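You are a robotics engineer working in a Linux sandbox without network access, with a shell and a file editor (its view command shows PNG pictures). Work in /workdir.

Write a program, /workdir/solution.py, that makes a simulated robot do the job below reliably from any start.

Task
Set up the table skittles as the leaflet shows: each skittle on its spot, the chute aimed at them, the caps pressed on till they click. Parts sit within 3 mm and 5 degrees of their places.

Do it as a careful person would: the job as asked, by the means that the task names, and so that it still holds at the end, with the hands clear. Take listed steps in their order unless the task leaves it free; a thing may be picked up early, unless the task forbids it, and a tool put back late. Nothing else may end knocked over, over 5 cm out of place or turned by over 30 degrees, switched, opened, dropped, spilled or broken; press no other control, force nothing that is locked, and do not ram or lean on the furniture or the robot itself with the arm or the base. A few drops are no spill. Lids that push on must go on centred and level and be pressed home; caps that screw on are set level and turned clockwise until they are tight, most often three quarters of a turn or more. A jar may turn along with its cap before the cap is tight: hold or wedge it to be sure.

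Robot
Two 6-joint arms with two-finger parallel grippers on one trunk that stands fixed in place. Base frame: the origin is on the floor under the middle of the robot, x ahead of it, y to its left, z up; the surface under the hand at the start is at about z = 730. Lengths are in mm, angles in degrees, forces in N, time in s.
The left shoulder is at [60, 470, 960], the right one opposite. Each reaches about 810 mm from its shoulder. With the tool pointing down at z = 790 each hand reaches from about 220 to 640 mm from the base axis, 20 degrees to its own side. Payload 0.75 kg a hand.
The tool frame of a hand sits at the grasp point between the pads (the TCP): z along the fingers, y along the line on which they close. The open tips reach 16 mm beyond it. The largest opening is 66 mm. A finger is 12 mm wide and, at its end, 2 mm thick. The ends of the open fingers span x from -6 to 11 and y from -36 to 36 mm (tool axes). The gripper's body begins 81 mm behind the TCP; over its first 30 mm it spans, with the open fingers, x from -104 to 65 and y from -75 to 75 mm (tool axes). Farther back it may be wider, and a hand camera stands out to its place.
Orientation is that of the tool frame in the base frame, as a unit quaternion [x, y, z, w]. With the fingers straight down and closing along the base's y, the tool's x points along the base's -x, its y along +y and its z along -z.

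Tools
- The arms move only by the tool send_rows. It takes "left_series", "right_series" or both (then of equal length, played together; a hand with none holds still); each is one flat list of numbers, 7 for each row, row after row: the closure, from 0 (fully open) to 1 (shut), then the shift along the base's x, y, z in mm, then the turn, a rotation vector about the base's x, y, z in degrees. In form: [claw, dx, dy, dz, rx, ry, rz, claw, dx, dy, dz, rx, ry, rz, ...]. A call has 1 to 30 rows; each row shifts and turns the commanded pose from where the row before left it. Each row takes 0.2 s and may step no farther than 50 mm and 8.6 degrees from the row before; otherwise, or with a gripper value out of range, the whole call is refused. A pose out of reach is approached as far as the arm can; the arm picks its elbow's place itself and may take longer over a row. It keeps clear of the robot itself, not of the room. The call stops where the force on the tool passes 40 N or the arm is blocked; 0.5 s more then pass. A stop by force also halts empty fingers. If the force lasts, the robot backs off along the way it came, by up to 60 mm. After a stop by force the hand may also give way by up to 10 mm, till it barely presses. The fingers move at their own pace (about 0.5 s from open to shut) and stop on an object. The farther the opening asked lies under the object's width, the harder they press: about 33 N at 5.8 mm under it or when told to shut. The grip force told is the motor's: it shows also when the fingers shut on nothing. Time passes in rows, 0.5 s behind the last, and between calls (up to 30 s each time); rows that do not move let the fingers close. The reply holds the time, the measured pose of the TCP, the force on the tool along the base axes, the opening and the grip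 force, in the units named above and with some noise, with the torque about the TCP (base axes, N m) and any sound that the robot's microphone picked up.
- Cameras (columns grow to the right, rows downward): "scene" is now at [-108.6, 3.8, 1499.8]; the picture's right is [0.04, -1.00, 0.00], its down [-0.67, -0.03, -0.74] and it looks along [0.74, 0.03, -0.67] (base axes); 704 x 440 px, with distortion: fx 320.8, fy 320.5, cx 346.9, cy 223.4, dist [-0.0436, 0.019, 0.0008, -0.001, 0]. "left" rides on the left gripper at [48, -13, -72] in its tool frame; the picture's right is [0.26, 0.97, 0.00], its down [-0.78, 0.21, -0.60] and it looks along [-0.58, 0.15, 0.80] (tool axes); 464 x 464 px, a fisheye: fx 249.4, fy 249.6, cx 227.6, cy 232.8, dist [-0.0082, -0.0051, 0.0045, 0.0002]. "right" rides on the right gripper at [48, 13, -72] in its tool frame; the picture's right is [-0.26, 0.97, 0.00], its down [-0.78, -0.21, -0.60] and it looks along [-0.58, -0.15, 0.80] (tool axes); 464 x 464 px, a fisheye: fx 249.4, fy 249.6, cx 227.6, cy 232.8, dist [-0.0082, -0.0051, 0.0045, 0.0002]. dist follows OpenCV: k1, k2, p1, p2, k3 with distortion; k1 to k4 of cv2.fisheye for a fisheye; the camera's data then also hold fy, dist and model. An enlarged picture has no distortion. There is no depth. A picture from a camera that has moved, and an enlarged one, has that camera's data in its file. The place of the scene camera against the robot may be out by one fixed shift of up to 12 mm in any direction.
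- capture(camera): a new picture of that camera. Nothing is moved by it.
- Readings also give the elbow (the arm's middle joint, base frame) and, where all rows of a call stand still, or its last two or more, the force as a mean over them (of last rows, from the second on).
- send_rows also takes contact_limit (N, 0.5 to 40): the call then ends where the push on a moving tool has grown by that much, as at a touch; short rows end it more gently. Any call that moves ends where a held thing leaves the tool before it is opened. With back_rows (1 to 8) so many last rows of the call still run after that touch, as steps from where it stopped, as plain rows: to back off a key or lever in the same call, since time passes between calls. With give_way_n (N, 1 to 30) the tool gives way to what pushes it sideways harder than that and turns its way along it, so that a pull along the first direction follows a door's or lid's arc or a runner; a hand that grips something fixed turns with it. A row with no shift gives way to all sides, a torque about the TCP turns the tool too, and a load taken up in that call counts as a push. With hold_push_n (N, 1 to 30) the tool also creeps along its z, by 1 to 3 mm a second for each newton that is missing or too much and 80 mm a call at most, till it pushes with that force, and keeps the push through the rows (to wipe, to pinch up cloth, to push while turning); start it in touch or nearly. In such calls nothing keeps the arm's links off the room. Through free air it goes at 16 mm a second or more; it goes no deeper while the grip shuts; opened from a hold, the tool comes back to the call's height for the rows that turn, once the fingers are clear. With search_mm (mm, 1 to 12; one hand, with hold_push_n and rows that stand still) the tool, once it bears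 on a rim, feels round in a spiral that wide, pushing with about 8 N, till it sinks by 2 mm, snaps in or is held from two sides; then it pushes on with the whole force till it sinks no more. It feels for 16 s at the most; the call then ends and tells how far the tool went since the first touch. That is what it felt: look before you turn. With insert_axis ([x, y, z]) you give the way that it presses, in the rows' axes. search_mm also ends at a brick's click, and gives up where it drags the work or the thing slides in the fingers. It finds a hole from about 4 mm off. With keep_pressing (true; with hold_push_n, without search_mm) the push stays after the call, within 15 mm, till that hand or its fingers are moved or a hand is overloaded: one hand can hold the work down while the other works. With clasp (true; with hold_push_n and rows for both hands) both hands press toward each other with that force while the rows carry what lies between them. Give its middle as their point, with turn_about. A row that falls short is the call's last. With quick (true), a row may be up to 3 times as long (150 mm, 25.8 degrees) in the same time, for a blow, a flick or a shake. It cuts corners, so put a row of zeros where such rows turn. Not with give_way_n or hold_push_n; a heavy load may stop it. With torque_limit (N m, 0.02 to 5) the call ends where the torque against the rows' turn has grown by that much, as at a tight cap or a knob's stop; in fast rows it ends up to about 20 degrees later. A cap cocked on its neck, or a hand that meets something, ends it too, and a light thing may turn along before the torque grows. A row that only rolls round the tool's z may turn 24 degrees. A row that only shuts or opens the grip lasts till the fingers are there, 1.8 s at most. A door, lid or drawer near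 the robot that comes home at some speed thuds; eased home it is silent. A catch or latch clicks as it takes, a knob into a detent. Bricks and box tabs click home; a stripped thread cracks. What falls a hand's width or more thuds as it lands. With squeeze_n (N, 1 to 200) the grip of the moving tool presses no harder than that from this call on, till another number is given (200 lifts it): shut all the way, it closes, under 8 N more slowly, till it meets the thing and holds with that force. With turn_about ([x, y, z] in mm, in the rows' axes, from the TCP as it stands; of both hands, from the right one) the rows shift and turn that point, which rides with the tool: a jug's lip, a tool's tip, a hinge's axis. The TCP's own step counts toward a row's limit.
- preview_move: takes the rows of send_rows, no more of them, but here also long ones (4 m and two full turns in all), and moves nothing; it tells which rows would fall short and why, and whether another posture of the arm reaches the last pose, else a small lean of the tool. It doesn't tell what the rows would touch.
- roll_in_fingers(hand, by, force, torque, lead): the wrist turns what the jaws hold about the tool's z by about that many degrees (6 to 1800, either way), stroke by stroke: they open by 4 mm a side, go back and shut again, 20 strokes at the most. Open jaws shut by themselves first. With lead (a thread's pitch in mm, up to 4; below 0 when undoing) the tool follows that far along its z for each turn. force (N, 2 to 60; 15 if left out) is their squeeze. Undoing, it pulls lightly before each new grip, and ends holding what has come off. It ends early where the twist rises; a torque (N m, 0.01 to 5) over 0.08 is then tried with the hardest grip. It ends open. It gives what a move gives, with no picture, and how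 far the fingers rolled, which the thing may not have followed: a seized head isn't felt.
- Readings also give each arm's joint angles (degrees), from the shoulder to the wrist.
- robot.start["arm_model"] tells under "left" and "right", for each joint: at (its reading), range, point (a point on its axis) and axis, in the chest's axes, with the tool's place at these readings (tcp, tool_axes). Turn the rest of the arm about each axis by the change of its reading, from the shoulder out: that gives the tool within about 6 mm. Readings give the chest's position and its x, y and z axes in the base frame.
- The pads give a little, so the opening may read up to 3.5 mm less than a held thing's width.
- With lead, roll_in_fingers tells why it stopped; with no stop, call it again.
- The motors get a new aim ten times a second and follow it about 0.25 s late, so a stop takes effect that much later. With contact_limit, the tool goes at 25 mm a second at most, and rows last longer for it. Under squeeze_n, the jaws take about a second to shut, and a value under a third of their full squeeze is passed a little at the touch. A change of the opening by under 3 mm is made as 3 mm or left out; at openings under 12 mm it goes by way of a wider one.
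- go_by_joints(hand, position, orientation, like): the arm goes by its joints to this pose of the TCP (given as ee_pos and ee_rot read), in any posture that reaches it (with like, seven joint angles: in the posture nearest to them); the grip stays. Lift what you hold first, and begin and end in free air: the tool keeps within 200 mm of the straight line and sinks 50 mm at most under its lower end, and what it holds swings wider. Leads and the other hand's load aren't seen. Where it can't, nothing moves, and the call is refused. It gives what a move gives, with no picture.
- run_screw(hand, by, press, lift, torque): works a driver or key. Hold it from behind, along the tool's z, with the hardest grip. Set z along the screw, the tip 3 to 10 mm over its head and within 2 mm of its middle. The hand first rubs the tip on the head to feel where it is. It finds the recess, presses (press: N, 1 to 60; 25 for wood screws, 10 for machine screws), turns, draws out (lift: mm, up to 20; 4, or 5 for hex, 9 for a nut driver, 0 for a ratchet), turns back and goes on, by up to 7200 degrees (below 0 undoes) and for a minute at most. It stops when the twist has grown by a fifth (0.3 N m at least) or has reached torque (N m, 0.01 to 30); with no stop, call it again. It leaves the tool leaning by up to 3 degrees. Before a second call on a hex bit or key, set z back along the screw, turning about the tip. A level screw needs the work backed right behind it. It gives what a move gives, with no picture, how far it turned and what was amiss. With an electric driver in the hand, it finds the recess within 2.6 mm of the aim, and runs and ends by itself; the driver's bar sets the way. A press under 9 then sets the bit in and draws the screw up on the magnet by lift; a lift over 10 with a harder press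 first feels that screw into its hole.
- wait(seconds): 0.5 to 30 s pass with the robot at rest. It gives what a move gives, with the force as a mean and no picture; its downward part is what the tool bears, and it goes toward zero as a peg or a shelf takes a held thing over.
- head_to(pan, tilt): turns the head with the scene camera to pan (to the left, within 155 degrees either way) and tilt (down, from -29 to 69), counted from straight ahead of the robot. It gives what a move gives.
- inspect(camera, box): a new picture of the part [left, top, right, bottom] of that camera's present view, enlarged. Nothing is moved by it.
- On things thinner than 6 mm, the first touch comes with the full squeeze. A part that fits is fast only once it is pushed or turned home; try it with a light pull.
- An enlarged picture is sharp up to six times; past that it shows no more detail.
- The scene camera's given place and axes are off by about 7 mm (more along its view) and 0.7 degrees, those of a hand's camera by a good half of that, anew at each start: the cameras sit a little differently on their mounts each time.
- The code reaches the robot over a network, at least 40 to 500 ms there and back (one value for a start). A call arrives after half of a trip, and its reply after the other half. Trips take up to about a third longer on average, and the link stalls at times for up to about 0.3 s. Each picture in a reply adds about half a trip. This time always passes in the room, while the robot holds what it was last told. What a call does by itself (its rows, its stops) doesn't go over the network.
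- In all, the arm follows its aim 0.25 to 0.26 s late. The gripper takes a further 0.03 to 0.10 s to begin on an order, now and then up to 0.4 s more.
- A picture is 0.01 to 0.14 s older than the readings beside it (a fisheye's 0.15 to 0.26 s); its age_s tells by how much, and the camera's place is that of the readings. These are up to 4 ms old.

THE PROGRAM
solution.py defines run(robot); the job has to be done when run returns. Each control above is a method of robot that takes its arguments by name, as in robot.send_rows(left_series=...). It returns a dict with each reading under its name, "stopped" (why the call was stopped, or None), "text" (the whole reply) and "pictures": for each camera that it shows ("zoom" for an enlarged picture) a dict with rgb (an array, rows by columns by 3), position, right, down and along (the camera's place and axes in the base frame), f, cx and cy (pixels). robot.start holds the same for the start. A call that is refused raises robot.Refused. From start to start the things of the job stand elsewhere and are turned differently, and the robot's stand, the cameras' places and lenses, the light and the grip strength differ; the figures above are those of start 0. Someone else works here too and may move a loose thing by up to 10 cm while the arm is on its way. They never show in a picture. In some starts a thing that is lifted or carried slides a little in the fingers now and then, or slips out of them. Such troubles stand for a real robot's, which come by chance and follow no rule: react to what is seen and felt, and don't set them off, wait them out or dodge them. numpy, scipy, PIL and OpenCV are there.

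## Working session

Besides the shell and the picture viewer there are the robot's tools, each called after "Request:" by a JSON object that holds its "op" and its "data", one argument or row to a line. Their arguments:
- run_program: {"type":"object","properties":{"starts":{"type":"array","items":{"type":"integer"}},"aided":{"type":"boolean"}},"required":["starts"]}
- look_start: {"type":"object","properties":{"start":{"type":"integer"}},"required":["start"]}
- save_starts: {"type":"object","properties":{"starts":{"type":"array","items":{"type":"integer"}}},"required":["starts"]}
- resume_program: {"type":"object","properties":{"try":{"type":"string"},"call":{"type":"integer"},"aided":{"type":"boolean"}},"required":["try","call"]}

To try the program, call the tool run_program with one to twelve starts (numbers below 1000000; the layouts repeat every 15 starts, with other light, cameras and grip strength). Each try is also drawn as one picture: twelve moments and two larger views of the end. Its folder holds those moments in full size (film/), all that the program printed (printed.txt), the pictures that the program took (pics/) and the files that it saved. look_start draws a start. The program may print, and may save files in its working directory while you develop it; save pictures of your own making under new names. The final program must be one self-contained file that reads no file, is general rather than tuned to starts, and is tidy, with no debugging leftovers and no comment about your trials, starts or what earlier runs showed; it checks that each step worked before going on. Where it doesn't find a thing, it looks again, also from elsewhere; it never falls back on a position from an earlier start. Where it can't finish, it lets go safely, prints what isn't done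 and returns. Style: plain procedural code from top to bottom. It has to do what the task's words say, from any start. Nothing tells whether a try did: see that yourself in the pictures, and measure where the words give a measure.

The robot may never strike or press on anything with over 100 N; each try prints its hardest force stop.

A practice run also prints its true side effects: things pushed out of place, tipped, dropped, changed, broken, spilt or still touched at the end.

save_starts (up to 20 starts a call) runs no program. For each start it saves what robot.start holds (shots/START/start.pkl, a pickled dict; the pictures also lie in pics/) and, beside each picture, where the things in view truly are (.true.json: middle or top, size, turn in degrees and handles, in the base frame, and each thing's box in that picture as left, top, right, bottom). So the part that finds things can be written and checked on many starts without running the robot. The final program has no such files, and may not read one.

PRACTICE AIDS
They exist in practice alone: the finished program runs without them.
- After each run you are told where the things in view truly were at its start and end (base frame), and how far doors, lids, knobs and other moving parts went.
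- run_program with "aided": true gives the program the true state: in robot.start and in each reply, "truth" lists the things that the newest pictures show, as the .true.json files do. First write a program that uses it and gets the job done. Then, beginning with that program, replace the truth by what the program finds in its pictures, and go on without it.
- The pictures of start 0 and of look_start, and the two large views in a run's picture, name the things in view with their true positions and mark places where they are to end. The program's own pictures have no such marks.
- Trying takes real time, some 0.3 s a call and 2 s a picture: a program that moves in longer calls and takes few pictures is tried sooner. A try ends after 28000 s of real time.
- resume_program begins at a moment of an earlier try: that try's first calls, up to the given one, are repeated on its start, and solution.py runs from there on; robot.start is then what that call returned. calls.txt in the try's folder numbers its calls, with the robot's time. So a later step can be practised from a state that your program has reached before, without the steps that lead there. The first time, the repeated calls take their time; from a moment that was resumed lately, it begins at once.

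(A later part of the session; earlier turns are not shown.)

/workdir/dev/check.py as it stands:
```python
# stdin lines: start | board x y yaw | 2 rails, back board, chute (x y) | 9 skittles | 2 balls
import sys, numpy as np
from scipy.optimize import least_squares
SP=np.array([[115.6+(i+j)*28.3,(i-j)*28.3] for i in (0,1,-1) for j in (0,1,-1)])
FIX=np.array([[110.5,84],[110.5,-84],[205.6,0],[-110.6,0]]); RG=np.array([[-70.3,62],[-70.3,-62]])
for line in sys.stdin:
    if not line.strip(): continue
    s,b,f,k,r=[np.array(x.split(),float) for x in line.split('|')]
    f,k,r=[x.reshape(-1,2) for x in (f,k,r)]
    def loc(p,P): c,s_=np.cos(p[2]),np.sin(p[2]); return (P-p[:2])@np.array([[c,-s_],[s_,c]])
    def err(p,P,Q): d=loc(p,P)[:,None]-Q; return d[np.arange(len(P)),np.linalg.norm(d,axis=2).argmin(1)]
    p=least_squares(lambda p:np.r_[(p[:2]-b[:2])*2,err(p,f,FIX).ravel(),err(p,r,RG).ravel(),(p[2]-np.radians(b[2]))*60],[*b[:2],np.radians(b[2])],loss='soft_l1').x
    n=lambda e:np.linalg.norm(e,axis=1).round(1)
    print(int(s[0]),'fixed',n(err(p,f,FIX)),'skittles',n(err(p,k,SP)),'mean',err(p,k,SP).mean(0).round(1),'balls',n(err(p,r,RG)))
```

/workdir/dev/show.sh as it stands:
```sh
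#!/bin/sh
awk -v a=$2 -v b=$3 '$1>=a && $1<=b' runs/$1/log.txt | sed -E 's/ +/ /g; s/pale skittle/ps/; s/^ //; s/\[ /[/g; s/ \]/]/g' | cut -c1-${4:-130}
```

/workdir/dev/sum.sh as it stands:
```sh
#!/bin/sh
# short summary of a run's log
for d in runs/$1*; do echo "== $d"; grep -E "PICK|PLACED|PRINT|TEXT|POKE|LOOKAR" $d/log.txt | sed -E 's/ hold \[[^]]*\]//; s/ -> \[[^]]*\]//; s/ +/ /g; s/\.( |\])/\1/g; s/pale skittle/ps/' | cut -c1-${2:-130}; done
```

Request:
{"op": "run_program", "data": {
  "starts": [103,105,106,107,110,111,113,119]
}}

```text
start 103: the program ran to its end; ended at 2728 s after 1197 calls; force stops 0; side effects: none; picture: runs/025_start103/film.png
truly, at the start (base frame, mm): skittle board middle [516.0, -86.0, 759.0], turned -91.0 degrees; side rail middle [657.0, 75.0, 745.0], turned -90.0 degrees; side rail middle [665.0, -195.0, 745.0], turned -94.0 degrees; green back board middle [756.0, -376.0, 755.0], turned -157.0 degrees; red chute middle [706.0, 307.0, 762.0], turned 62.0 degrees; pale skittle middle [403.0, 215.0, 766.0], turned -7.0 degrees; pale skittle middle [482.0, 253.0, 766.0], turned -143.0 degrees; pale skittle middle [504.0, 341.0, 766.0], turned -115.0 degrees; pale skittle middle [575.0, 199.0, 766.0], turned -115.0 degrees; red skittle middle [557.0, 243.0, 766.0], turned 95.0 degrees; pale skittle middle [604.0, 245.0, 766.0], turned -100.0 degrees; pale skittle middle [369.0, 49.0, 766.0], turned -77.0 degrees; pale skittle middle [286.0, 225.0, 766.0], turned -156.0 degrees; pale skittle middle [411.0, 261.0, 766.0], turned -29.0 degrees; cream ball middle [503.0, -441.0, 744.0], turned -65.0 degrees; cream ball middle [328.0, -320.0, 744.0], turned -148.0 degrees
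truly, at the end (base frame, mm): skittle board middle [516.0, -86.0, 759.0], turned -91.0 degrees; side rail middle [598.0, -198.0, 763.0], turned -91.0 degrees; side rail middle [429.0, -195.0, 763.0], turned -91.0 degrees; green back board middle [511.0, -291.0, 773.0], turned 179.0 degrees; red chute middle [518.0, 25.0, 780.0], turned -91.0 degrees; pale skittle middle [513.0, -144.0, 784.0], turned 52.0 degrees; pale skittle middle [485.0, -172.0, 784.0], turned 40.0 degrees; pale skittle middle [456.0, -200.0, 784.0], turned 49.0 degrees; pale skittle middle [541.0, -172.0, 784.0], turned -71.0 degrees; red skittle middle [511.0, -201.0, 784.0], turned -116.0 degrees; pale skittle middle [540.0, -230.0, 784.0], turned -56.0 degrees; pale skittle middle [570.0, -203.0, 784.0], turned -4.0 degrees; pale skittle middle [483.0, -229.0, 784.0], turned 111.0 degrees; pale skittle middle [511.0, -258.0, 784.0], turned -165.0 degrees; cream ball middle [455.0, -15.0, 764.0], turned -36.0 degrees; cream ball middle [579.0, -17.0, 764.0], turned -61.0 degrees
the chute has slid in the fingers
the pale skittle is not where it was seen
the pale skittle is not where it was seen
the pale skittle is not where it was seen
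the pale skittle is not where it was seen
the pale skittle does not sit in its place
the red skittle does not sit in its place
the pale skittle does not sit in its place
the pale skittle does not sit in its place
the pale skittle does not sit in its place
the pale skittle does not sit in its place
the skittles are set up

start 105: the program ran to its end; ended at 2325 s after 1108 calls; force stops 0; side effects: none; picture: runs/025_start105/film.png
truly, at the start (base frame, mm): skittle board middle [525.0, -70.0, 759.0], turned -90.0 degrees; side rail middle [656.0, 55.0, 745.0], turned -92.0 degrees; side rail middle [663.0, -181.0, 745.0], turned -92.0 degrees; green back board middle [778.0, -389.0, 755.0], turned 44.0 degrees; red chute middle [733.0, 377.0, 762.0], turned 153.0 degrees; pale skittle middle [514.0, 222.0, 766.0], turned 55.0 degrees; pale skittle middle [459.0, 215.0, 766.0], turned 146.0 degrees; pale skittle middle [463.0, 317.0, 766.0], turned 124.0 degrees; pale skittle middle [585.0, 218.0, 766.0], turned -116.0 degrees; red skittle middle [638.0, 224.0, 766.0], turned -178.0 degrees; pale skittle middle [509.0, 290.0, 766.0], turned -72.0 degrees; pale skittle middle [362.0, 203.0, 766.0], turned 10.0 degrees; pale skittle middle [393.0, 139.0, 766.0], turned -105.0 degrees; pale skittle middle [287.0, 284.0, 766.0], turned -173.0 degrees; cream ball middle [518.0, -337.0, 744.0], turned -151.0 degrees; cream ball middle [366.0, -224.0, 744.0], turned -175.0 degrees
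truly, at the end (base frame, mm): skittle board middle [525.0, -70.0, 759.0], turned -90.0 degrees; side rail middle [609.0, -181.0, 763.0], turned -90.0 degrees; side rail middle [441.0, -179.0, 763.0], turned -90.0 degrees; green back board middle [524.0, -275.0, 773.0], turned 0.0 degrees; red chute middle [524.0, 41.0, 780.0], turned -90.0 degrees; pale skittle middle [554.0, -214.0, 784.0], turned -80.0 degrees; pale skittle middle [524.0, -128.0, 784.0], turned 37.0 degrees; pale skittle middle [496.0, -215.0, 784.0], turned -56.0 degrees; pale skittle middle [552.0, -158.0, 784.0], turned -101.0 degrees; red skittle middle [523.0, -186.0, 784.0], turned -134.0 degrees; pale skittle middle [525.0, -242.0, 784.0], turned 153.0 degrees; pale skittle middle [495.0, -158.0, 784.0], turned -64.0 degrees; pale skittle middle [580.0, -184.0, 784.0], turned -92.0 degrees; pale skittle middle [468.0, -186.0, 784.0], turned 7.0 degrees; cream ball middle [463.0, 0.0, 764.0], turned -143.0 degrees; cream ball middle [587.0, 0.0, 764.0], turned 90.0 degrees
the rail is not where it was seen
the pale skittle does not sit in its place
the skittles are set up

start 106: the program ran to its end; ended at 2032 s after 948 calls; force stops 0; side effects: none; picture: runs/025_start106/film.png
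truly, at the start (base frame, mm): skittle board middle [521.0, -71.0, 759.0], turned -91.0 degrees; side rail middle [656.0, 72.0, 745.0], turned -84.0 degrees; side rail middle [659.0, -217.0, 745.0], turned 83.0 degrees; green back board middle [668.0, -497.0, 755.0], turned -93.0 degrees; red chute middle [656.0, 291.0, 762.0], turned -82.0 degrees; pale skittle middle [397.0, 201.0, 766.0], turned 0.0 degrees; pale skittle middle [442.0, 197.0, 766.0], turned -118.0 degrees; pale skittle middle [504.0, 181.0, 766.0], turned -83.0 degrees; pale skittle middle [605.0, 187.0, 766.0], turned -126.0 degrees; red skittle middle [522.0, 243.0, 766.0], turned -104.0 degrees; pale skittle middle [491.0, 325.0, 766.0], turned 83.0 degrees; pale skittle middle [342.0, 95.0, 766.0], turned -107.0 degrees; pale skittle middle [548.0, 304.0, 766.0], turned -109.0 degrees; pale skittle middle [468.0, 253.0, 766.0], turned -17.0 degrees; cream ball middle [469.0, -443.0, 744.0], turned -122.0 degrees; cream ball middle [545.0, -519.0, 744.0], turned 85.0 degrees
truly, at the end (base frame, mm): skittle board middle [521.0, -71.0, 759.0], turned -91.0 degrees; side rail middle [603.0, -183.0, 763.0], turned 89.0 degrees; side rail middle [435.0, -179.0, 763.0], turned 89.0 degrees; green back board middle [517.0, -276.0, 773.0], turned 179.0 degrees; red chute middle [524.0, 40.0, 780.0], turned -91.0 degrees; pale skittle middle [490.0, -157.0, 784.0], turned 179.0 degrees; pale skittle middle [546.0, -214.0, 784.0], turned -89.0 degrees; pale skittle middle [548.0, -158.0, 784.0], turned 66.0 degrees; pale skittle middle [519.0, -128.0, 784.0], turned -112.0 degrees; red skittle middle [517.0, -186.0, 784.0], turned 76.0 degrees; pale skittle middle [462.0, -185.0, 784.0], turned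 -98.0 degrees; pale skittle middle [576.0, -186.0, 784.0], turned -63.0 degrees; pale skittle middle [490.0, -213.0, 784.0], turned 70.0 degrees; pale skittle middle [517.0, -242.0, 784.0], turned -154.0 degrees; cream ball middle [585.0, -2.0, 764.0], turned 46.0 degrees; cream ball middle [461.0, 1.0, 764.0], turned -111.0 degrees
the pale skittle does not sit in its place
the pale skittle does not sit in its place
the pale skittle does not sit in its place
the skittles are set up

start 107: the program ran to its end; ended at 1513 s after 620 calls; force stops 0; side effects: none; picture: runs/025_start107/film.png
truly, at the start (base frame, mm): skittle board middle [430.0, -71.0, 759.0], turned 78.0 degrees; side rail middle [628.0, -46.0, 745.0], turned -72.0 degrees; side rail middle [771.0, -410.0, 745.0], turned -105.0 degrees; green back board middle [650.0, -314.0, 755.0], turned 83.0 degrees; red chute middle [679.0, 330.0, 762.0], turned -58.0 degrees; pale skittle middle [488.0, 191.0, 766.0], turned 98.0 degrees; pale skittle middle [545.0, 304.0, 766.0], turned -14.0 degrees; pale skittle middle [462.0, 422.0, 766.0], turned 17.0 degrees; pale skittle middle [659.0, 174.0, 766.0], turned -60.0 degrees; red skittle middle [593.0, 231.0, 766.0], turned -10.0 degrees; pale skittle middle [539.0, 254.0, 766.0], turned -164.0 degrees; pale skittle middle [403.0, 230.0, 766.0], turned -103.0 degrees; pale skittle middle [318.0, 253.0, 766.0], turned 33.0 degrees; pale skittle middle [456.0, 244.0, 766.0], turned -131.0 degrees; cream ball middle [542.0, -542.0, 744.0], turned 120.0 degrees; cream ball middle [490.0, -520.0, 744.0], turned 113.0 degrees
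truly, at the end (base frame, mm): skittle board middle [430.0, -71.0, 759.0], turned 78.0 degrees; side rail middle [370.0, 53.0, 763.0], turned -102.0 degrees; side rail middle [854.0, -392.0, 745.0], turned -109.0 degrees; green back board middle [473.0, 129.0, 773.0], turned 169.0 degrees; red chute middle [407.0, -179.0, 780.0], turned 78.0 degrees; pale skittle middle [511.0, 28.0, 784.0], turned -154.0 degrees; pale skittle middle [433.0, 74.0, 784.0], turned 154.0 degrees; pale skittle middle [399.0, 52.0, 784.0], turned -40.0 degrees; pale skittle middle [466.0, 96.0, 784.0], turned -87.0 degrees; red skittle middle [452.0, 40.0, 784.0], turned 52.0 degrees; pale skittle middle [443.0, -15.0, 784.0], turned -131.0 degrees; pale skittle middle [477.0, 7.0, 784.0], turned 66.0 degrees; pale skittle middle [421.0, 19.0, 784.0], turned -129.0 degrees; pale skittle middle [489.0, 62.0, 784.0], turned -23.0 degrees; cream ball middle [355.0, -127.0, 764.0], turned -103.0 degrees; cream ball middle [477.0, -153.0, 764.0], turned -169.0 degrees
the rail is not where it was seen
no rail is within reach
no rail is within reach
no rail is within reach
no rail is within reach
no rail is within reach
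no rail is within reach
no rail is within reach
no rail is within reach
no rail is within reach
not done: rail, cap, cap, cap, cap

start 110: the program ran to its end; ended at 3001 s after 1453 calls; force stops 0; side effects: none; picture: runs/025_start110/film.png
truly, at the start (base frame, mm): skittle board middle [393.0, -99.0, 759.0], turned 91.0 degrees; side rail middle [542.0, 37.0, 745.0], turned -100.0 degrees; side rail middle [640.0, -76.0, 745.0], turned 88.0 degrees; green back board middle [702.0, -472.0, 755.0], turned -49.0 degrees; red chute middle [634.0, 299.0, 762.0], turned -86.0 degrees; pale skittle middle [638.0, 169.0, 766.0], turned -95.0 degrees; pale skittle middle [428.0, 246.0, 766.0], turned -114.0 degrees; pale skittle middle [480.0, 419.0, 766.0], turned -115.0 degrees; pale skittle middle [625.0, 99.0, 766.0], turned -123.0 degrees; red skittle middle [527.0, 259.0, 766.0], turned 17.0 degrees; pale skittle middle [495.0, 353.0, 766.0], turned 179.0 degrees; pale skittle middle [368.0, 163.0, 766.0], turned -2.0 degrees; pale skittle middle [298.0, 272.0, 766.0], turned 22.0 degrees; pale skittle middle [493.0, 212.0, 766.0], turned 89.0 degrees; cream ball middle [483.0, -401.0, 744.0], turned 163.0 degrees; cream ball middle [691.0, -340.0, 744.0], turned -4.0 degrees
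truly, at the end (base frame, mm): skittle board middle [393.0, -99.0, 759.0], turned 91.0 degrees; side rail middle [307.0, 11.0, 763.0], turned -90.0 degrees; side rail middle [475.0, 11.0, 763.0], turned 91.0 degrees; green back board middle [390.0, 107.0, 773.0], turned 1.0 degrees; red chute middle [393.0, -210.0, 780.0], turned 91.0 degrees; pale skittle middle [393.0, -43.0, 784.0], turned -94.0 degrees; pale skittle middle [363.0, -12.0, 784.0], turned -85.0 degrees; pale skittle middle [389.0, 75.0, 784.0], turned 110.0 degrees; pale skittle middle [420.0, -12.0, 784.0], turned -107.0 degrees; red skittle middle [390.0, 18.0, 784.0], turned 167.0 degrees; pale skittle middle [363.0, 45.0, 784.0], turned -92.0 degrees; pale skittle middle [448.0, 16.0, 784.0], turned 58.0 degrees; pale skittle middle [334.0, 15.0, 784.0], turned 143.0 degrees; pale skittle middle [420.0, 46.0, 784.0], turned 177.0 degrees; cream ball middle [455.0, -168.0, 764.0], turned -1.0 degrees; cream ball middle [331.0, -169.0, 764.0], turned 108.0 degrees
the pale skittle does not sit in its place
the pale skittle does not sit in its place
the red skittle does not sit in its place
the red skittle does not sit in its place
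the pale skittle does not sit in its place
the pale skittle does not sit in its place
the pale skittle does not sit in its place
the pale skittle does not sit in its place
the pale skittle does not sit in its place
the pale skittle does not sit in its place
the pale skittle does not sit in its place
the pale skittle does not sit in its place
the pale skittle does not sit in its place
the pale skittle does not sit in its place
the skittles are set up

start 111: the program ran to its end; ended at 2266 s after 968 calls; force stops 0; side effects: none; picture: runs/025_start111/film.png
truly, at the start (base frame, mm): skittle board middle [419.0, -85.0, 759.0], turned -71.0 degrees; side rail middle [649.0, 60.0, 745.0], turned -94.0 degrees; side rail middle [650.0, -192.0, 745.0], turned -80.0 degrees; green back board middle [386.0, -461.0, 755.0], turned -122.0 degrees; red chute middle [721.0, 281.0, 762.0], turned -17.0 degrees; pale skittle middle [400.0, 189.0, 766.0], turned -118.0 degrees; pale skittle middle [508.0, 215.0, 766.0], turned -72.0 degrees; pale skittle middle [550.0, 342.0, 766.0], turned -63.0 degrees; pale skittle middle [500.0, 261.0, 766.0], turned 91.0 degrees; red skittle middle [593.0, 213.0, 766.0], turned -75.0 degrees; pale skittle middle [590.0, 288.0, 766.0], turned 179.0 degrees; pale skittle middle [442.0, 252.0, 766.0], turned -86.0 degrees; pale skittle middle [380.0, 261.0, 766.0], turned -21.0 degrees; pale skittle middle [306.0, 394.0, 766.0], turned -156.0 degrees; cream ball middle [467.0, -526.0, 744.0], turned 152.0 degrees; cream ball middle [746.0, -408.0, 744.0], turned -167.0 degrees
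truly, at the end (base frame, mm): skittle board middle [419.0, -85.0, 759.0], turned -72.0 degrees; side rail middle [533.0, -163.0, 763.0], turned -72.0 degrees; side rail middle [374.0, -215.0, 763.0], turned -71.0 degrees; green back board middle [483.0, -280.0, 773.0], turned -162.0 degrees; red chute middle [383.0, 21.0, 780.0], turned -71.0 degrees; pale skittle middle [508.0, -177.0, 784.0], turned 171.0 degrees; pale skittle middle [473.0, -158.0, 784.0], turned 173.0 degrees; pale skittle middle [435.0, -230.0, 784.0], turned 136.0 degrees; pale skittle middle [472.0, -248.0, 784.0], turned -39.0 degrees; red skittle middle [454.0, -195.0, 784.0], turned -10.0 degrees; pale skittle middle [419.0, -176.0, 784.0], turned -59.0 degrees; pale skittle middle [489.0, -211.0, 784.0], turned -21.0 degrees; pale skittle middle [437.0, -138.0, 784.0], turned 73.0 degrees; pale skittle middle [400.0, -213.0, 784.0], turned 44.0 degrees; cream ball middle [338.0, -38.0, 764.0], turned -174.0 degrees; cream ball middle [455.0, 1.0, 764.0], turned 173.0 degrees
the left arm was stopped: stopped in row 11 (left hand): the held thing left the tool; the commanded pose is now the measured one
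the red skittle does not sit in its place
the red skittle does not sit in its place
the skittles are set up

start 113: the program ran to its end; ended at 2211 s after 1036 calls; force stops 0; side effects: none; picture: runs/025_start113/film.png
truly, at the start (base frame, mm): skittle board middle [472.0, -100.0, 759.0], turned -89.0 degrees; side rail middle [654.0, 80.0, 745.0], turned -79.0 degrees; side rail middle [652.0, -147.0, 745.0], turned -90.0 degrees; green back board middle [715.0, -359.0, 755.0], turned -151.0 degrees; red chute middle [658.0, 365.0, 762.0], turned -140.0 degrees; pale skittle middle [393.0, 170.0, 766.0], turned -119.0 degrees; pale skittle middle [453.0, 269.0, 766.0], turned -32.0 degrees; pale skittle middle [357.0, 342.0, 766.0], turned -98.0 degrees; pale skittle middle [596.0, 234.0, 766.0], turned -88.0 degrees; red skittle middle [507.0, 247.0, 766.0], turned 146.0 degrees; pale skittle middle [477.0, 345.0, 766.0], turned 90.0 degrees; pale skittle middle [435.0, 177.0, 766.0], turned -178.0 degrees; pale skittle middle [380.0, 226.0, 766.0], turned 36.0 degrees; pale skittle middle [370.0, 390.0, 766.0], turned -50.0 degrees; cream ball middle [659.0, -484.0, 744.0], turned 136.0 degrees; cream ball middle [438.0, -433.0, 744.0], turned 171.0 degrees
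truly, at the end (base frame, mm): skittle board middle [472.0, -100.0, 759.0], turned -89.0 degrees; side rail middle [557.0, -209.0, 763.0], turned -89.0 degrees; side rail middle [389.0, -211.0, 763.0], turned -89.0 degrees; green back board middle [474.0, -306.0, 773.0], turned 1.0 degrees; red chute middle [472.0, 8.0, 787.0], turned -88.0 degrees; pale skittle middle [502.0, -187.0, 784.0], turned -58.0 degrees; pale skittle middle [443.0, -188.0, 784.0], turned 150.0 degrees; pale skittle middle [444.0, -243.0, 784.0], turned 40.0 degrees; pale skittle middle [503.0, -243.0, 784.0], turned -146.0 degrees; red skittle middle [472.0, -215.0, 784.0], turned -32.0 degrees; pale skittle middle [474.0, -272.0, 784.0], turned 136.0 degrees; pale skittle middle [529.0, -215.0, 784.0], turned 94.0 degrees; pale skittle middle [474.0, -159.0, 784.0], turned -7.0 degrees; pale skittle middle [417.0, -216.0, 784.0], turned 133.0 degrees; cream ball middle [409.0, -31.0, 764.0], turned 155.0 degrees; cream ball middle [533.0, -30.0, 764.0], turned -21.0 degrees
the cap is not where it was seen
the skittles are set up

start 119: the program ran to its end; ended at 2535 s after 1232 calls; force stops 0; side effects: none; picture: runs/025_start119/film.png
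truly, at the start (base frame, mm): skittle board middle [525.0, -70.0, 759.0], turned -90.0 degrees; side rail middle [660.0, 55.0, 745.0], turned -90.0 degrees; side rail middle [657.0, -199.0, 745.0], turned -92.0 degrees; green back board middle [740.0, -443.0, 755.0], turned 124.0 degrees; red chute middle [698.0, 300.0, 762.0], turned -2.0 degrees; pale skittle middle [522.0, 179.0, 766.0], turned -97.0 degrees; pale skittle middle [489.0, 285.0, 766.0], turned -106.0 degrees; pale skittle middle [442.0, 342.0, 766.0], turned 40.0 degrees; pale skittle middle [529.0, 233.0, 766.0], turned -90.0 degrees; red skittle middle [643.0, 219.0, 766.0], turned 84.0 degrees; pale skittle middle [577.0, 234.0, 766.0], turned 147.0 degrees; pale skittle middle [401.0, 33.0, 766.0], turned -132.0 degrees; pale skittle middle [322.0, 225.0, 766.0], turned -175.0 degrees; pale skittle middle [535.0, 295.0, 766.0], turned 2.0 degrees; cream ball middle [356.0, -225.0, 744.0], turned -113.0 degrees; cream ball middle [485.0, -362.0, 744.0], turned 9.0 degrees
truly, at the end (base frame, mm): skittle board middle [525.0, -70.0, 759.0], turned -90.0 degrees; side rail middle [609.0, -179.0, 763.0], turned 90.0 degrees; side rail middle [441.0, -179.0, 763.0], turned -90.0 degrees; green back board middle [525.0, -275.0, 773.0], turned -180.0 degrees; red chute middle [524.0, 41.0, 780.0], turned -90.0 degrees; pale skittle middle [555.0, -157.0, 784.0], turned 24.0 degrees; pale skittle middle [525.0, -242.0, 784.0], turned -60.0 degrees; pale skittle middle [470.0, -186.0, 784.0], turned -139.0 degrees; pale skittle middle [526.0, -129.0, 784.0], turned 60.0 degrees; red skittle middle [526.0, -186.0, 784.0], turned 129.0 degrees; pale skittle middle [554.0, -213.0, 784.0], turned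 -47.0 degrees; pale skittle middle [583.0, -185.0, 784.0], turned -58.0 degrees; pale skittle middle [498.0, -156.0, 784.0], turned 109.0 degrees; pale skittle middle [498.0, -213.0, 784.0], turned -176.0 degrees; cream ball middle [587.0, 0.0, 764.0], turned -34.0 degrees; cream ball middle [463.0, 0.0, 764.0], turned -7.0 degrees
the pale skittle does not sit in its place
the skittles are set up
```

```bash
cd /workdir && cat > dev/truth025.txt <<'EOF'
103|516 -86 -91|598 -198 429 -195 511 -291 518 25|513 -144 485 -172 456 -200 541 -172 511 -201 540 -230 570 -203 483 -229 511 -258|455 -15 579 -17
105|525 -70 -90|609 -181 441 -179 524 -275 524 41|554 -214 524 -128 496 -215 552 -158 523 -186 525 -242 495 -158 580 -184 468 -186|463 0 587 0
106|521 -71 -91|603 -183 435 -179 517 -276 524 40|490 -157 546 -214 548 -158 519 -128 517 -186 462 -185 576 -186 490 -213 517 -242|585 -2 461 1
110|393 -99 91|307 11 475 11 390 107 393 -210|393 -43 363 -12 389 75 420 -12 390 18 363 45 448 16 334 15 420 46|455 -168 331 -169
111|419 -85 -71.5|533 -163 374 -215 483 -280 383 21|508 -177 473 -158 435 -230 472 -248 454 -195 419 -176 489 -211 437 -138 400 -213|338 -38 455 1
113|472 -100 -89|557 -209 389 -211 474 -306 472 8|502 -187 443 -188 444 -243 503 -243 472 -215 474 -272 529 -215 474 -159 417 -216|409 -31 533 -30
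119|525 -70 -90|609 -179 441 -179 525 -275 524 41|555 -157 525 -242 470 -186 526 -129 526 -186 554 -213 583 -185 498 -156 498 -213|587 0 463 0
EOF
python dev/check.py < dev/truth025.txt; grep -c "heard: snap" runs/025*/log.txt; dev/sum.sh 025_start110 | tail -75
```

```text
103 fixed [0.5 0.6 0.8 0.4] skittles [1.8 1.  0.9 2.2 2.5 1.2 0.3 1.5 1.3] mean [-0.5 -1.2] balls [0.6 0.2]
105 fixed [0.6 1.3 0.7 1.1] skittles [1.1 1.2 1.3 1.2 1.7 0.5 1.6 2.  0.6] mean [ 0.2 -0.5] balls [0.5 0.3]
106 fixed [0.2 0.4 0.4 0.3] skittles [1.2 1.3 0.7 2.  1.8 0.2 1.7 1.  1. ] mean [-0.9 -0.4] balls [0.2 0.2]
110 fixed [0.4 1.5 0.5 0.7] skittles [3.3 0.3 2.4 0.7 1.8 0.4 1.3 1.3 1. ] mean [-0.2  0.1] balls [0.6 0.8]
111 fixed [0.3 1.2 0.5 1.2] skittles [0.9 0.7 2.2 1.  1.2 0.7 2.4 2.8 1.5] mean [-0.8 -0.8] balls [0.5 0.6]
113 fixed [0.9 0.5 0.2 2.6] skittles [0.9 1.5 1.8 1.6 1.4 0.6 0.8 1.5 0.6] mean [-0.5  0. ] balls [0.6 0.7]
119 fixed [1.1 1.3 0.3 0.8] skittles [1.7 0.1 1.7 1.1 1.2 0.9 1.4 1.7 1.4] mean [-0.1  1.1] balls [0.7 0.5]
runs/025_start103/log.txt:4
runs/025_start105/log.txt:4
runs/025_start106/log.txt:4
runs/025_start107/log.txt:0
runs/025_start110/log.txt:4
runs/025_start111/log.txt:4
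runs/025_start113/log.txt:4
runs/025_start119/log.txt:4
 196 498 PICK cap right [ 471.6 -354.4 739.2] tilt 8 tip 0 q [ 13 36 101 9 42 99] True
 220 551 POKE
 230 567 TEXT ['heard: snap'] None
 232 570 PLACED cap [-0.3 0.6 0 ] yaw 0.0
 237 582 PICK cap right [ 298 -354.1 739.2] tilt 37 tip 0 q [ -1 27 142 70 39 24] True
 266 648 POKE
 278 667 TEXT ['heard: snap'] None
 280 670 PLACED cap [0.3 0 0 ] yaw -0.0
 285 684 PICK cap right [ 384.7 -401.6 739.2] tilt 8 tip 0 q [ 13 29 115 -1 43 16] True
 309 730 POKE
 316 742 TEXT ['heard: snap'] None
 318 745 PLACED cap [ 0.7 -0 0 ] yaw 0.0
 323 754 PICK cap right [ 655.5 -394.2 739.2] tilt 17 tip 0 q [ 14 61 50 -20 60 -109] True
 351 818 POKE
 356 825 TEXT ['heard: snap'] None
 358 827 PLACED cap [-0.2 -0.3 -0 ] yaw 0.0
 363 840 PICK back board right [ 694.1 -481.9 755 ] tilt 25 tip 0 q [ 9 62 47 -27 59 -107] False
 385 902 PICK back board left [384.7 0.8 773 ] tilt 0 tip 0 q [-54 52 58 -1 70 2] True
 442 1001 PLACED back board [-0.3 0.6 -0.2] yaw -0.1
 447 1012 PICK chute left [632.2 290 761.6] tilt 0 tip 0 q [-13 61 42 -2 77 70] False
 467 1063 PICK chute right [355.4 -14.6 779.6] tilt 8 tip 0 q [ 58 53 57 2 64 151] True
 492 1113 PLACED chute [-0.4 0.8 -0 ] yaw -0.0
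 496 1120 PICK ps left [366.5 157.6 766 ] tilt 8 tip 0 q [-40 30 99 -12 52 -82] True
 524 1171 PLACED ps [ 0 -0.6 0 ] yaw 0.0
 529 1183 PICK ps right [443.3 13.5 784 ] tilt 17 tip 0 q [ 55 53 53 -11 58 -147] True
 549 1222 PLACED ps [-1.2 0.5 0 ] yaw -0.0
 554 1234 PICK ps left [622.4 90.5 766 ] tilt 25 tip 0 q [-35 63 39 10 55 151] True
 598 1318 PRINT the ps does not sit in its place
 603 1330 PICK ps right [413.9 -15.3 784 ] tilt 8 tip 0 q [ 54 50 58 -6 64 -150] True
 643 1407 PRINT the ps does not sit in its place
 648 1419 PICK ps right [414.4 -18.9 784 ] tilt 8 tip 0 q [ 54 49 60 -6 64 -150] True
 680 1480 PLACED ps [-0.2 0.2 0 ] yaw -0.0
 685 1493 PICK red skittle left [524.6 251.8 766 ] tilt 8 tip 0 q [-22 48 64 -5 75 -25] True
 746 1606 PRINT the red skittle does not sit in its place
 751 1618 PICK red skittle left [385.7 14.7 784 ] tilt 0 tip 0 q [-53 49 59 -1 72 153] True
 779 1668 PRINT the red skittle does not sit in its place
 784 1680 PICK red skittle left [387.7 12.8 784 ] tilt 8 tip 0 q [-55 44 69 3 60 150] True
 809 1724 PLACED red skittle [1.9 0.9 0 ] yaw -0.0
 814 1736 PICK ps left [490.9 205 766 ] tilt 8 tip 0 q [-28 46 68 -6 73 -31] True
 864 1828 PRINT the ps does not sit in its place
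 869 1840 PICK ps left [415.5 41.9 784 ] tilt 17 tip 0 q [ -44 40 78 -17 51 -130] True
 899 1895 PRINT the ps does not sit in its place
 904 1906 PICK ps left [415.8 43.1 784 ] tilt 32 tip 0 q [ -40 37 89 -41 38 -105] True
 933 1959 PRINT the ps does not sit in its place
 938 1971 PICK ps left [417.4 42.1 784 ] tilt 25 tip 0 q [ -42 39 84 -28 43 -118] True
 964 2017 PRINT the ps does not sit in its place
 969 2028 PICK ps left [416.1 43.3 784 ] tilt 8 tip 0 q [ -46 44 69 -8 61 -138] True
 997 2079 PLACED ps [1.4 0.3 0 ] yaw 0.0
1002 2090 PICK ps left [426.3 239.4 766 ] tilt 8 tip 0 q [-29 34 93 -6 61 -30] True
1035 2157 PRINT the ps does not sit in its place
1040 2168 PICK ps right [357.7 -16.7 784 ] tilt 8 tip 0 q [ 59 43 72 -7 58 -144] True
1060 2206 PRINT the ps does not sit in its place
1065 2219 PICK ps right [356.6 -19.8 784 ] tilt 8 tip 0 q [ 56 54 50 0 83 -150] True
1085 2264 PLACED ps [0.2 0.7 0 ] yaw 0.0
1090 2273 PICK ps left [635.2 160.6 766 ] tilt 25 tip 0 q [ -24 55 55 -13 47 -157] True
1137 2372 PLACED ps [-2.1 -0.5 0 ] yaw -0.0
1142 2384 PICK ps left [297.4 267.3 766 ] tilt 8 tip 0 q [-36 17 124 -8 46 -35] True
1171 2441 PRINT the ps does not sit in its place
1176 2453 PICK ps right [330.8 13.4 784 ] tilt 0 tip 0 q [ 62 52 55 -3 74 -83] True
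1195 2488 PLACED ps [-1.1 0.6 0 ] yaw -0.0
1200 2498 PICK ps left [494.6 345.6 766 ] tilt 8 tip 0 q [-13 37 86 -4 65 -16] True
1229 2553 PRINT the ps does not sit in its place
1234 2565 PICK ps left [359.5 42.3 784 ] tilt 17 tip 0 q [ -49 34 90 -17 44 -133] True
1265 2623 PLACED ps [1.4 0.3 0 ] yaw 0.0
1270 2634 PICK ps left [479.8 411.9 766 ] tilt 8 tip 0 q [-10 25 108 8 42 114] True
1307 2712 PRINT the ps does not sit in its place
1312 2724 PICK ps left [385.7 70.6 784 ] tilt 25 tip 0 q [ -42 32 96 -31 38 -114] True
1342 2780 PRINT the ps does not sit in its place
1347 2791 PICK ps left [388.7 69.9 784 ] tilt 25 tip 0 q [ -42 32 96 -31 38 -114] True
1389 2864 PLACED ps [1.5 0.8 0 ] yaw 0.0
1394 2875 PICK ball right [ 476.8 -408.4 743.8] tilt 8 tip 2 q [10 40 92 -2 56 2] True
1420 2928 PLACED ball [ 0.6 0.5 -0 ] yaw -0.0
1425 2939 PICK ball right [ 685.8 -349.5 743.8] tilt 17 tip 10 q [ 12 65 43 -1 55 144] True
1448 2991 PLACED ball [ 0.6 0.1 -0 ] yaw 0.0
1453 3000 PRINT the skittles are set up
```

```bash
cd /workdir && grep CAL runs/025_start110/log.txt | cut -c1-250; dev/show.sh 025_start110 814 997 150 | grep -v "lower\|route" | head -130
```

```text
  25    91 CAL left [-1.2 -0.3 -0.   1.8 -0.1  2.5] base [ 0.4 -4.3 -1.2] [-0.1  0.5  0. ] tool [0.3 0.9 0.8] res [0.2 0.6 0.8 0.8 1.1 1.5] 0.35
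  36   127 CAL left [-1.2 -0.3 -0.1  1.8 -0.2  2.5] base [ 0.3 -4.  -1. ] [-0.1  0.5  0. ] tool [0.5 1.3 0.5] res [0.4 0.8 1.1 0.6 1.7 1.3 0.8 1.6 1.  0.6] 0.47
  59   216 CAL right [-1.2  0.2 -0.7  2.9  0.4 -5.9] base [-8.8 -6.2  0.4] [ 0.1  0.3 -0.4] tool [ 0.4 -0.5 -0.2] res [0.6 0.4 1.1 1.3 1.8 0.6] 0.3
  72   264 CAL right [-1.1  0.1 -0.6  2.9  0.4 -5.8] base [-8.5 -5.7 -0.3] [ 0.1  0.3 -0.4] tool [ 0.5 -0.3 -0.4] res [0.4 0.5 1.5 0.8 2.4 0.9 1.4 1.  0.5 2.7] 0.6
814 1736 SURVEY [388. -104.7] 90.0 missing [] fallen [] filled 11
814 1736 PICK ps left [490.9 205. 766.] hold [4.8 0. 70.4] tilt 8 tip 0 q [-28. 46. 68. -6. 73. -31.] -> [416.3 39.2 748.] True
817 1744 fit ps share 0.96 sight 1.00 n 66 [-0.1 0.7 0.1] [-0.1 0.2 -0.]
819 1747 fit ps share 0.94 sight 1.00 n 70 [0.5 -0.4 0.3] [0. 0. -0.]
823 1755 fingers 0 13.4 F [0.4 0.3 7.5]
825 1756 fit ps share 0.92 sight 0.76 n 56 [-0.1 0.2 0.1] [0.1 0.1 -0.]
825 1756 in hand [-0.8 0.1 0.3] [-0.1 -0.1 -0.] open 13.4
825 1756 PUT q [-47. 45. 68. -8. 62. -138.]
828 1766 fit ps share 0.95 sight 0.76 n 58 [-0.2 -0.2 0.1] [-0.2 0. -0.]
828 1766 in hand [-0.8 0.1 0.3] [-0. -0. 0.] open 13.4
828 1766 fit board share 0.91 sight 0.19 n 94 [-0.8 0.6 0.3] [-0. 0. -0.]
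828 1766 seen [1. 4.4 27.3]
834 1778 fit ps share 0.97 sight 0.76 n 58 [-0.2 -0.2 0.2] [-0.1 0.1 -0.]
834 1778 in hand [-0.7 0.1 0.3] [-0.1 -0.2 -0.] open 13.4
834 1778 fit board share 0.86 sight 0.18 n 83 [-0.2 0.7 0.6] [-0.1 0. -0.]
834 1778 seen [-1.1 3.3 1.]
838 1785 fit ps share 0.97 sight 0.76 n 59 [-0.2 -0.2 0.2] [-0.1 -0. -0.]
838 1785 in hand [-0.8 0.2 0.3] [0. -0.1 0.] open 13.4
838 1785 fit board share 0.88 sight 0.18 n 84 [-0.3 0.4 0.9] [-0.1 0.1 -0.]
838 1785 seen [0. 2.9 3.6]
842 1792 fit ps share 0.97 sight 0.76 n 59 [-0.2 -0.2 0.2] [-0.1 -0. -0.]
842 1792 in hand [-0.8 0.2 0.3] [0. -0.1 0.] open 13.4
842 1792 fit board share 0.88 sight 0.17 n 82 [-0.3 0.2 0.8] [-0.1 0. -0.]
842 1792 seen [-0.2 2. 3.6]
845 1797 fit ps share 0.98 sight 0.76 n 59 [-0.2 -0.2 0.2] [-0.1 0.1 -0.]
845 1797 in hand [-0.7 0.1 0.3] [-0.1 -0.2 0.] open 13.4
845 1797 fit board share 0.87 sight 0.17 n 82 [-0. 0.1 1.] [-0.1 0.1 -0.]
845 1797 seen [-0.1 2.4 2.3]
846 1799 sink [1.8 0.2]
849 1804 fit ps share 0.97 sight 0.75 n 56 [-0.4 0.2 0.2] [0.4 0.4 -0.]
849 1804 in hand [-0.9 0.2 0.2] [-0.4 -0.7 -0.] open 13.2
849 1804 fit board share 0.87 sight 0.17 n 81 [-0.3 0.3 1.1] [-0.1 0.1 -0.]
849 1804 seen [-0.8 3. 2.5]
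852 1808 fit ps share 0.98 sight 0.75 n 57 [-0.4 0.3 0.2] [0.4 0.2 -0.]
852 1808 in hand [-1. 0.3 0.2] [-0.2 -0.6 -0.] open 13.2
852 1808 fit board share 0.88 sight 0.17 n 82 [-0.3 0.2 1.] [-0.1 0.1 -0.]
852 1808 seen [0.5 2. 3.2]
855 1814 fit ps share 0.97 sight 0.75 n 57 [-0.3 0.3 0.2] [0.3 0.1 -0.]
855 1814 in hand [-1.1 0.3 0.2] [-0.1 -0.6 0.] open 13.2
855 1814 fit board share 0.88 sight 0.17 n 82 [-0.4 0.3 0.7] [-0.1 0. -0.]
855 1814 seen [0.7 2. 3.8]
860 1823 fit ps share 0.96 sight 0.75 n 55 [-0.4 0.4 0.2] [0.4 0.3 -0.]
860 1823 in hand [-1.1 0.3 0.2] [-0.3 -0.6 -0.] open 13.2
860 1823 fit board share 0.86 sight 0.18 n 82 [-0.4 0.4 0.7] [-0.1 0. -0.]
860 1823 seen [-1.1 2.5 2.2]
861 1825 sink [1.4 0.1]
861 1825 release [1.4 0.1] F [0.5 0. 5.5]
862 1826 fingers 34 34.3 F [0.1 -0.6 1.3]
864 1828 fit board share 0.86 sight 0.21 n 97 [0. -0. 0.5] [-0. 0. -0.]
864 1828 fit ps share 0.87 sight 1.00 n 64 [-1.3 2.9 0.] [-0.1 -0. 0.]
864 1828 PRINT the ps does not sit in its place
869 1840 SURVEY [388. -104.7] 90.0 missing [] fallen [] filled 11
869 1840 PICK ps left [415.5 41.9 784.] hold [5.9 0. 69.6] tilt 17 tip 0 q [-44. 40. 78. -17. 51. -130.] -> [416.2 39.2 748.] True
872 1851 fit ps share 0.98 sight 1.00 n 47 [-0.9 0.6 0.1] [-0.1 -0. -0.]
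874 1853 fit ps share 0.94 sight 1.00 n 44 [0. -0.2 0.2] [-0.1 -0. 0.]
877 1859 fingers 0 13.4 F [-0.2 -0.1 4.6]
879 1861 fit ps share 0.86 sight 0.78 n 31 [-0. -1.6 0.1] [0.7 -0.1 -0.]
879 1861 in hand [1.9 0.1 0.5] [0.1 -0.4 0.] open 13.4
879 1861 PUT q [-44. 41. 78. -17. 51. -129.]
881 1865 fit ps share 0.90 sight 0.78 n 32 [0.1 -1.7 0.1] [0.6 -0.1 0.]
881 1865 in hand [1.9 0. 0.5] [0.1 -0.3 0.] open 13.4
881 1865 fit board share 0.90 sight 0.24 n 116 [-0.2 0.5 0.8] [-0. 0.1 -0.]
881 1865 seen [2. 1.8 28.3]
884 1870 fit ps share 0.86 sight 0.78 n 31 [0. -1.6 0.1] [0.6 -0.1 0.]
884 1870 in hand [1.8 0. 0.5] [0.1 -0.4 0.] open 13.4
884 1870 fit board share 0.92 sight 0.21 n 104 [-0.2 0.5 1.1] [-0.1 0.1 0.]
884 1870 seen [-0.9 2.9 2.9]
887 1875 fit ps share 0.86 sight 0.78 n 31 [-0. -1.6 0.1] [0.7 -0.1 0.]
887 1875 in hand [1.8 0. 0.5] [0.1 -0.4 0.] open 13.4
887 1875 fit board share 0.90 sight 0.21 n 102 [-0.2 0.5 1.] [-0.1 0.1 -0.]
887 1875 seen [-0.4 3. 2.8]
891 1882 fit ps share 0.83 sight 0.78 n 30 [-0. -1.6 0.1] [0.7 -0.1 0.]
891 1882 fit ps share 0.91 sight 0.74 n 32 [-0. -0.6 1.6] [-1.4 -1.1 0.1]
891 1882 in hand [1.8 0.1 0.5] [0.1 -0.5 0.] open 13.4
891 1882 fit board share 0.90 sight 0.21 n 103 [-0.1 0.4 1.] [-0.1 0.1 -0.]
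891 1882 seen [-0.1 2.9 3.3]
895 1890 fit ps share 0.75 sight 0.78 n 27 [-0. -1.5 0.1] [0.7 -0.1 -0.]
895 1890 fit ps share 0.89 sight 0.79 n 34 [0.4 -0.4 0.7] [-1.1 -1.1 0.2]
895 1890 in hand [1.6 0.2 0.9] [1.1 1.4 0.2] open 13.4
895 1890 fit board share 0.93 sight 0.20 n 99 [-0.2 0.4 1.2] [-0.1 0.1 0.]
895 1890 seen [0.6 -0.3 1.]
896 1892 sink [1. -0.9]
896 1892 release [1. -0.9] F [-3.8 4.9 1.4]
897 1893 fingers 34 34.3 F [-3.6 3.1 -0.4]
899 1895 fit board share 0.89 sight 0.24 n 117 [0.2 -0.1 0.2] [0. 0. -0.]
899 1895 fit ps share 0.90 sight 1.00 n 43 [-1.2 4.1 0.] [-0. -0. 0.]
899 1895 PRINT the ps does not sit in its place
904 1906 SURVEY [388. -104.7] 90.0 missing [] fallen [] filled 11
904 1906 PICK ps left [415.8 43.1 784.] hold [7.4 0. 67.8] tilt 32 tip 0 q [-40. 37. 89. -41. 38. -105.] -> [416.3 39.2 748.] True
907 1918 fit ps share 0.95 sight 1.00 n 46 [-0.7 0.4 0.1] [-0.1 -0.1 -0.]
909 1920 fit ps share 0.91 sight 1.00 n 42 [0. -0.1 0.2] [-0.1 -0.1 -0.]
912 1926 fingers 0 13.4 F [1.5 -1.1 4.9]
914 1928 fit ps share 0.68 sight 0.61 n 19 [-0.2 -1.1 0.1] [1.9 -0.1 -0.]
914 1928 fit ps share 0.91 sight 0.67 n 27 [-0.2 0. 2.] [1.1 -0. -0.]
914 1928 in hand [0.3 0.2 1.1] [-0. 1.6 0.] open 13.4
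914 1928 PUT q [-41. 38. 87. -38. 40. -109.]
916 1933 fit ps share 0.92 sight 0.65 n 28 [0.1 0. 0.3] [0.2 0.1 -0.]
916 1933 in hand [0.5 0. 0.9] [-0.1 1.4 -0.] open 13.4
916 1933 fit board share 0.94 sight 0.30 n 154 [-0.3 0.1 0.4] [0.1 -0. -0.1]
916 1933 seen [0.1 3.3 28.1]
919 1937 fit ps share 0.94 sight 0.64 n 27 [0. 0. 0.3] [0.1 0.1 -0.]
919 1937 in hand [0.5 0.1 0.9] [-0.1 1.5 -0.] open 13.4
919 1937 fit board share 0.94 sight 0.28 n 143 [-0.2 0.4 0.7] [0.1 0. -0.]
919 1937 seen [-0.7 1.8 1.7]
923 1944 fit ps share 0.92 sight 0.64 n 27 [0. 0. 0.3] [0.1 0.1 -0.]
923 1944 in hand [0.5 0.1 0.9] [-0.1 1.5 -0.] open 13.4
923 1944 fit board share 0.95 sight 0.28 n 146 [-0.1 0.3 0.7] [0.1 -0. -0.]
923 1944 seen [-0.1 1.9 3.9]
927 1952 fit ps share 0.92 sight 0.64 n 27 [0. 0. 0.3] [0.1 0.1 -0.]
927 1952 in hand [0.5 0.1 0.9] [-0.1 1.6 0.] open 13.4
927 1952 fit board share 0.94 sight 0.28 n 143 [-0.4 0.4 0.2] [0.2 -0. -0.1]
927 1952 seen [0.9 2.4 1.]
929 1954 fit ps share 0.89 sight 0.64 n 26 [-0.1 0. 0.3] [0. -0.1 -0.]
929 1954 in hand [0.5 0.3 0.9] [0. 1.6 0.1] open 13.4
929 1954 fit board share 0.94 sight 0.28 n 144 [-0.2 0.6 0.7] [0.1 -0. -0.]
929 1954 seen [0.1 2. 1.5]
930 1956 sink [0.4 1.4]
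930 1956 release [0.4 1.4] F [-0.3 0.6 1.6]
931 1957 fingers 34 34.3 F [-0.4 1.3 1.2]
933 1959 fit board share 0.93 sight 0.31 n 156 [-0.3 -0.3 0.] [0.1 -0. -0.1]
933 1959 fit ps share 0.98 sight 1.00 n 43 [0.5 3.3 0.] [-0.1 -0. -0.]
933 1959 PRINT the ps does not sit in its place
938 1971 SURVEY [388. -104.7] 90.0 missing [] fallen [] filled 11
938 1971 PICK ps left [417.4 42.1 784.] hold [6.7 0. 68.7] tilt 25 tip 0 q [-42. 39. 84. -28. 43. -118.] -> [416.3 39.2 748.] True
941 1982 fit ps share 1.00 sight 1.00 n 46 [-0.8 0.6 0.1] [-0.1 -0. -0.]
943 1984 fit ps share 0.99 sight 1.00 n 44 [0.3 0. 0.2] [-0.1 -0.1 0.]
945 1988 fingers 0 13.2 F [1.5 -0.3 4.6]
947 1990 fit ps share 0.69 sight 0.73 n 23 [-0.1 -1.3 0.2] [1.8 -0.1 -0.]
947 1990 fit ps share 0.89 sight 0.76 n 30 [0.2 -0.2 1.5] [-1.3 -1. 0.2]
947 1990 in hand [2.7 0.2 0.7] [1. 1.2 0.3] open 13.2
```

```bash
cd /workdir && dev/show.sh 025_start110 828 864 150 | grep -v "fit \|in hand"; sed -n '829,846p' runs/025_start110/calls.txt | cut -c1-200; grep -n "828\|829" runs/025_start110/calls.txt | head -3 | cut -c1-600
```

```text
828 1766 seen [1. 4.4 27.3]
829 1768 lower 20 miss [-0.4 -0.2 -0.1] rot 0.4 F [0.8 -0.7 1.7]
830 1770 lower 20 miss [0.7 -1.2 0.4] rot 0.3 F [1. -1.3 1.5]
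831 1773 lower 20 miss [-0.4 -1.1 0.7] rot 0.2 F [0.1 -1.2 1.]
832 1775 lower 20 miss [-1.4 0.3 1.3] rot 0.1 F [1.4 -1.1 0.8]
833 1778 lower 20 miss [-0.5 0.4 -1.4] rot 0.2 F [-1.4 0.9 1.4]
834 1778 seen [-1.1 3.3 1.]
835 1780 lower 20 miss [-1.2 -0. 0.5] rot 0.4 F [1.6 -1.8 1.7]
836 1783 lower 20 miss [-1. -1.7 -0.9] rot 0.3 F [0. -0.3 1.7]
837 1785 lower 20 miss [0.1 0.2 1.1] rot 0.1 F [0.8 -1.4 1.1]
838 1785 seen [0. 2.9 3.6]
839 1788 lower 20 miss [2.4 0.9 0.6] rot 0.1 F [1.2 -0.9 1.5]
840 1790 lower 20 miss [0.6 1.4 -0.8] rot 0.3 F [1.5 -1.2 1.1]
841 1792 lower 20 miss [-0.3 -0.3 0.9] rot 0.1 F [0.4 -1.9 1.4]
842 1792 seen [-0.2 2. 3.6]
843 1795 lower 20 miss [-1. -1.6 1.1] rot 0.3 F [0.7 -0.9 2.3]
844 1797 lower 20 miss [0. -0.2 -0.] rot 0.2 F [0.4 -1.4 0.2]
845 1797 seen [-0.1 2.4 2.3]
846 1799 lower 3 miss [0.4 -1.3 0.2] rot 0.4 F [2.3 -2.2 8.1]
846 1799 sink [1.8 0.2]
847 1801 lower 20 miss [1.1 0.3 -1.9] rot 0.1 F [1.3 -2.1 1.7]
848 1804 lower 20 miss [-0.3 0.2 -0.4] rot 0.2 F [0.2 -0.8 1.4]
849 1804 seen [-0.8 3. 2.5]
850 1806 lower 20 miss [-1.3 -0.3 -0.1] rot 0.3 F [0.4 0.7 1.9]
851 1808 lower 20 miss [0.3 -0.4 0.3] rot 0.1 F [0.6 -0.2 1.6]
852 1808 seen [0.5 2. 3.2]
853 1811 lower 20 miss [0.1 1.1 -3.1] rot 0.2 F [-1.1 1.9 3.3]
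854 1814 lower 20 miss [0.6 -0.2 0.9] rot 0.1 F [1.3 -0.2 1.5]
855 1814 seen [0.7 2. 3.8]
856 1816 lower 20 miss [-1.3 -1.6 -0.7] rot 0.3 F [-0.1 -0.8 2.5]
857 1818 lower 20 miss [-0.1 1.4 1.4] rot 0.2 F [-0.2 -1. 1.2]
858 1821 lower 20 miss [0.7 -1.1 0.4] rot 0.2 F [1.2 -1.6 1.2]
859 1823 lower 20 miss [-0.9 -0. -0.7] rot 0.3 F [0.1 -0.1 2.1]
860 1823 seen [-1.1 2.5 2.2]
861 1825 lower 3 miss [-0.8 -0.8 0.1] rot 0.3 F [0.5 0. 5.5]
861 1825 sink [1.4 0.1]
861 1825 release [1.4 0.1] F [0.5 0. 5.5]
862 1826 fingers 34 34.3 F [0.1 -0.6 1.3]
864 1828 PRINT the ps does not sit in its place
829 1768.2 s send_rows
830 1770.4 s send_rows
831 1772.8 s send_rows
832 1775.2 s send_rows
833 1777.6 s send_rows
834 1777.7 s capture
835 1780.2 s send_rows
836 1782.6 s send_rows
837 1785.0 s send_rows
838 1785.1 s capture
839 1787.5 s send_rows
840 1789.9 s send_rows
841 1792.3 s send_rows
842 1792.4 s capture
843 1794.9 s send_rows
844 1797.3 s send_rows
845 1797.3 s capture
846 1798.8 s send_rows
828:828 1766.0 s capture
829:829 1768.2 s send_rows
863:863 1828.0 s send_rows
```

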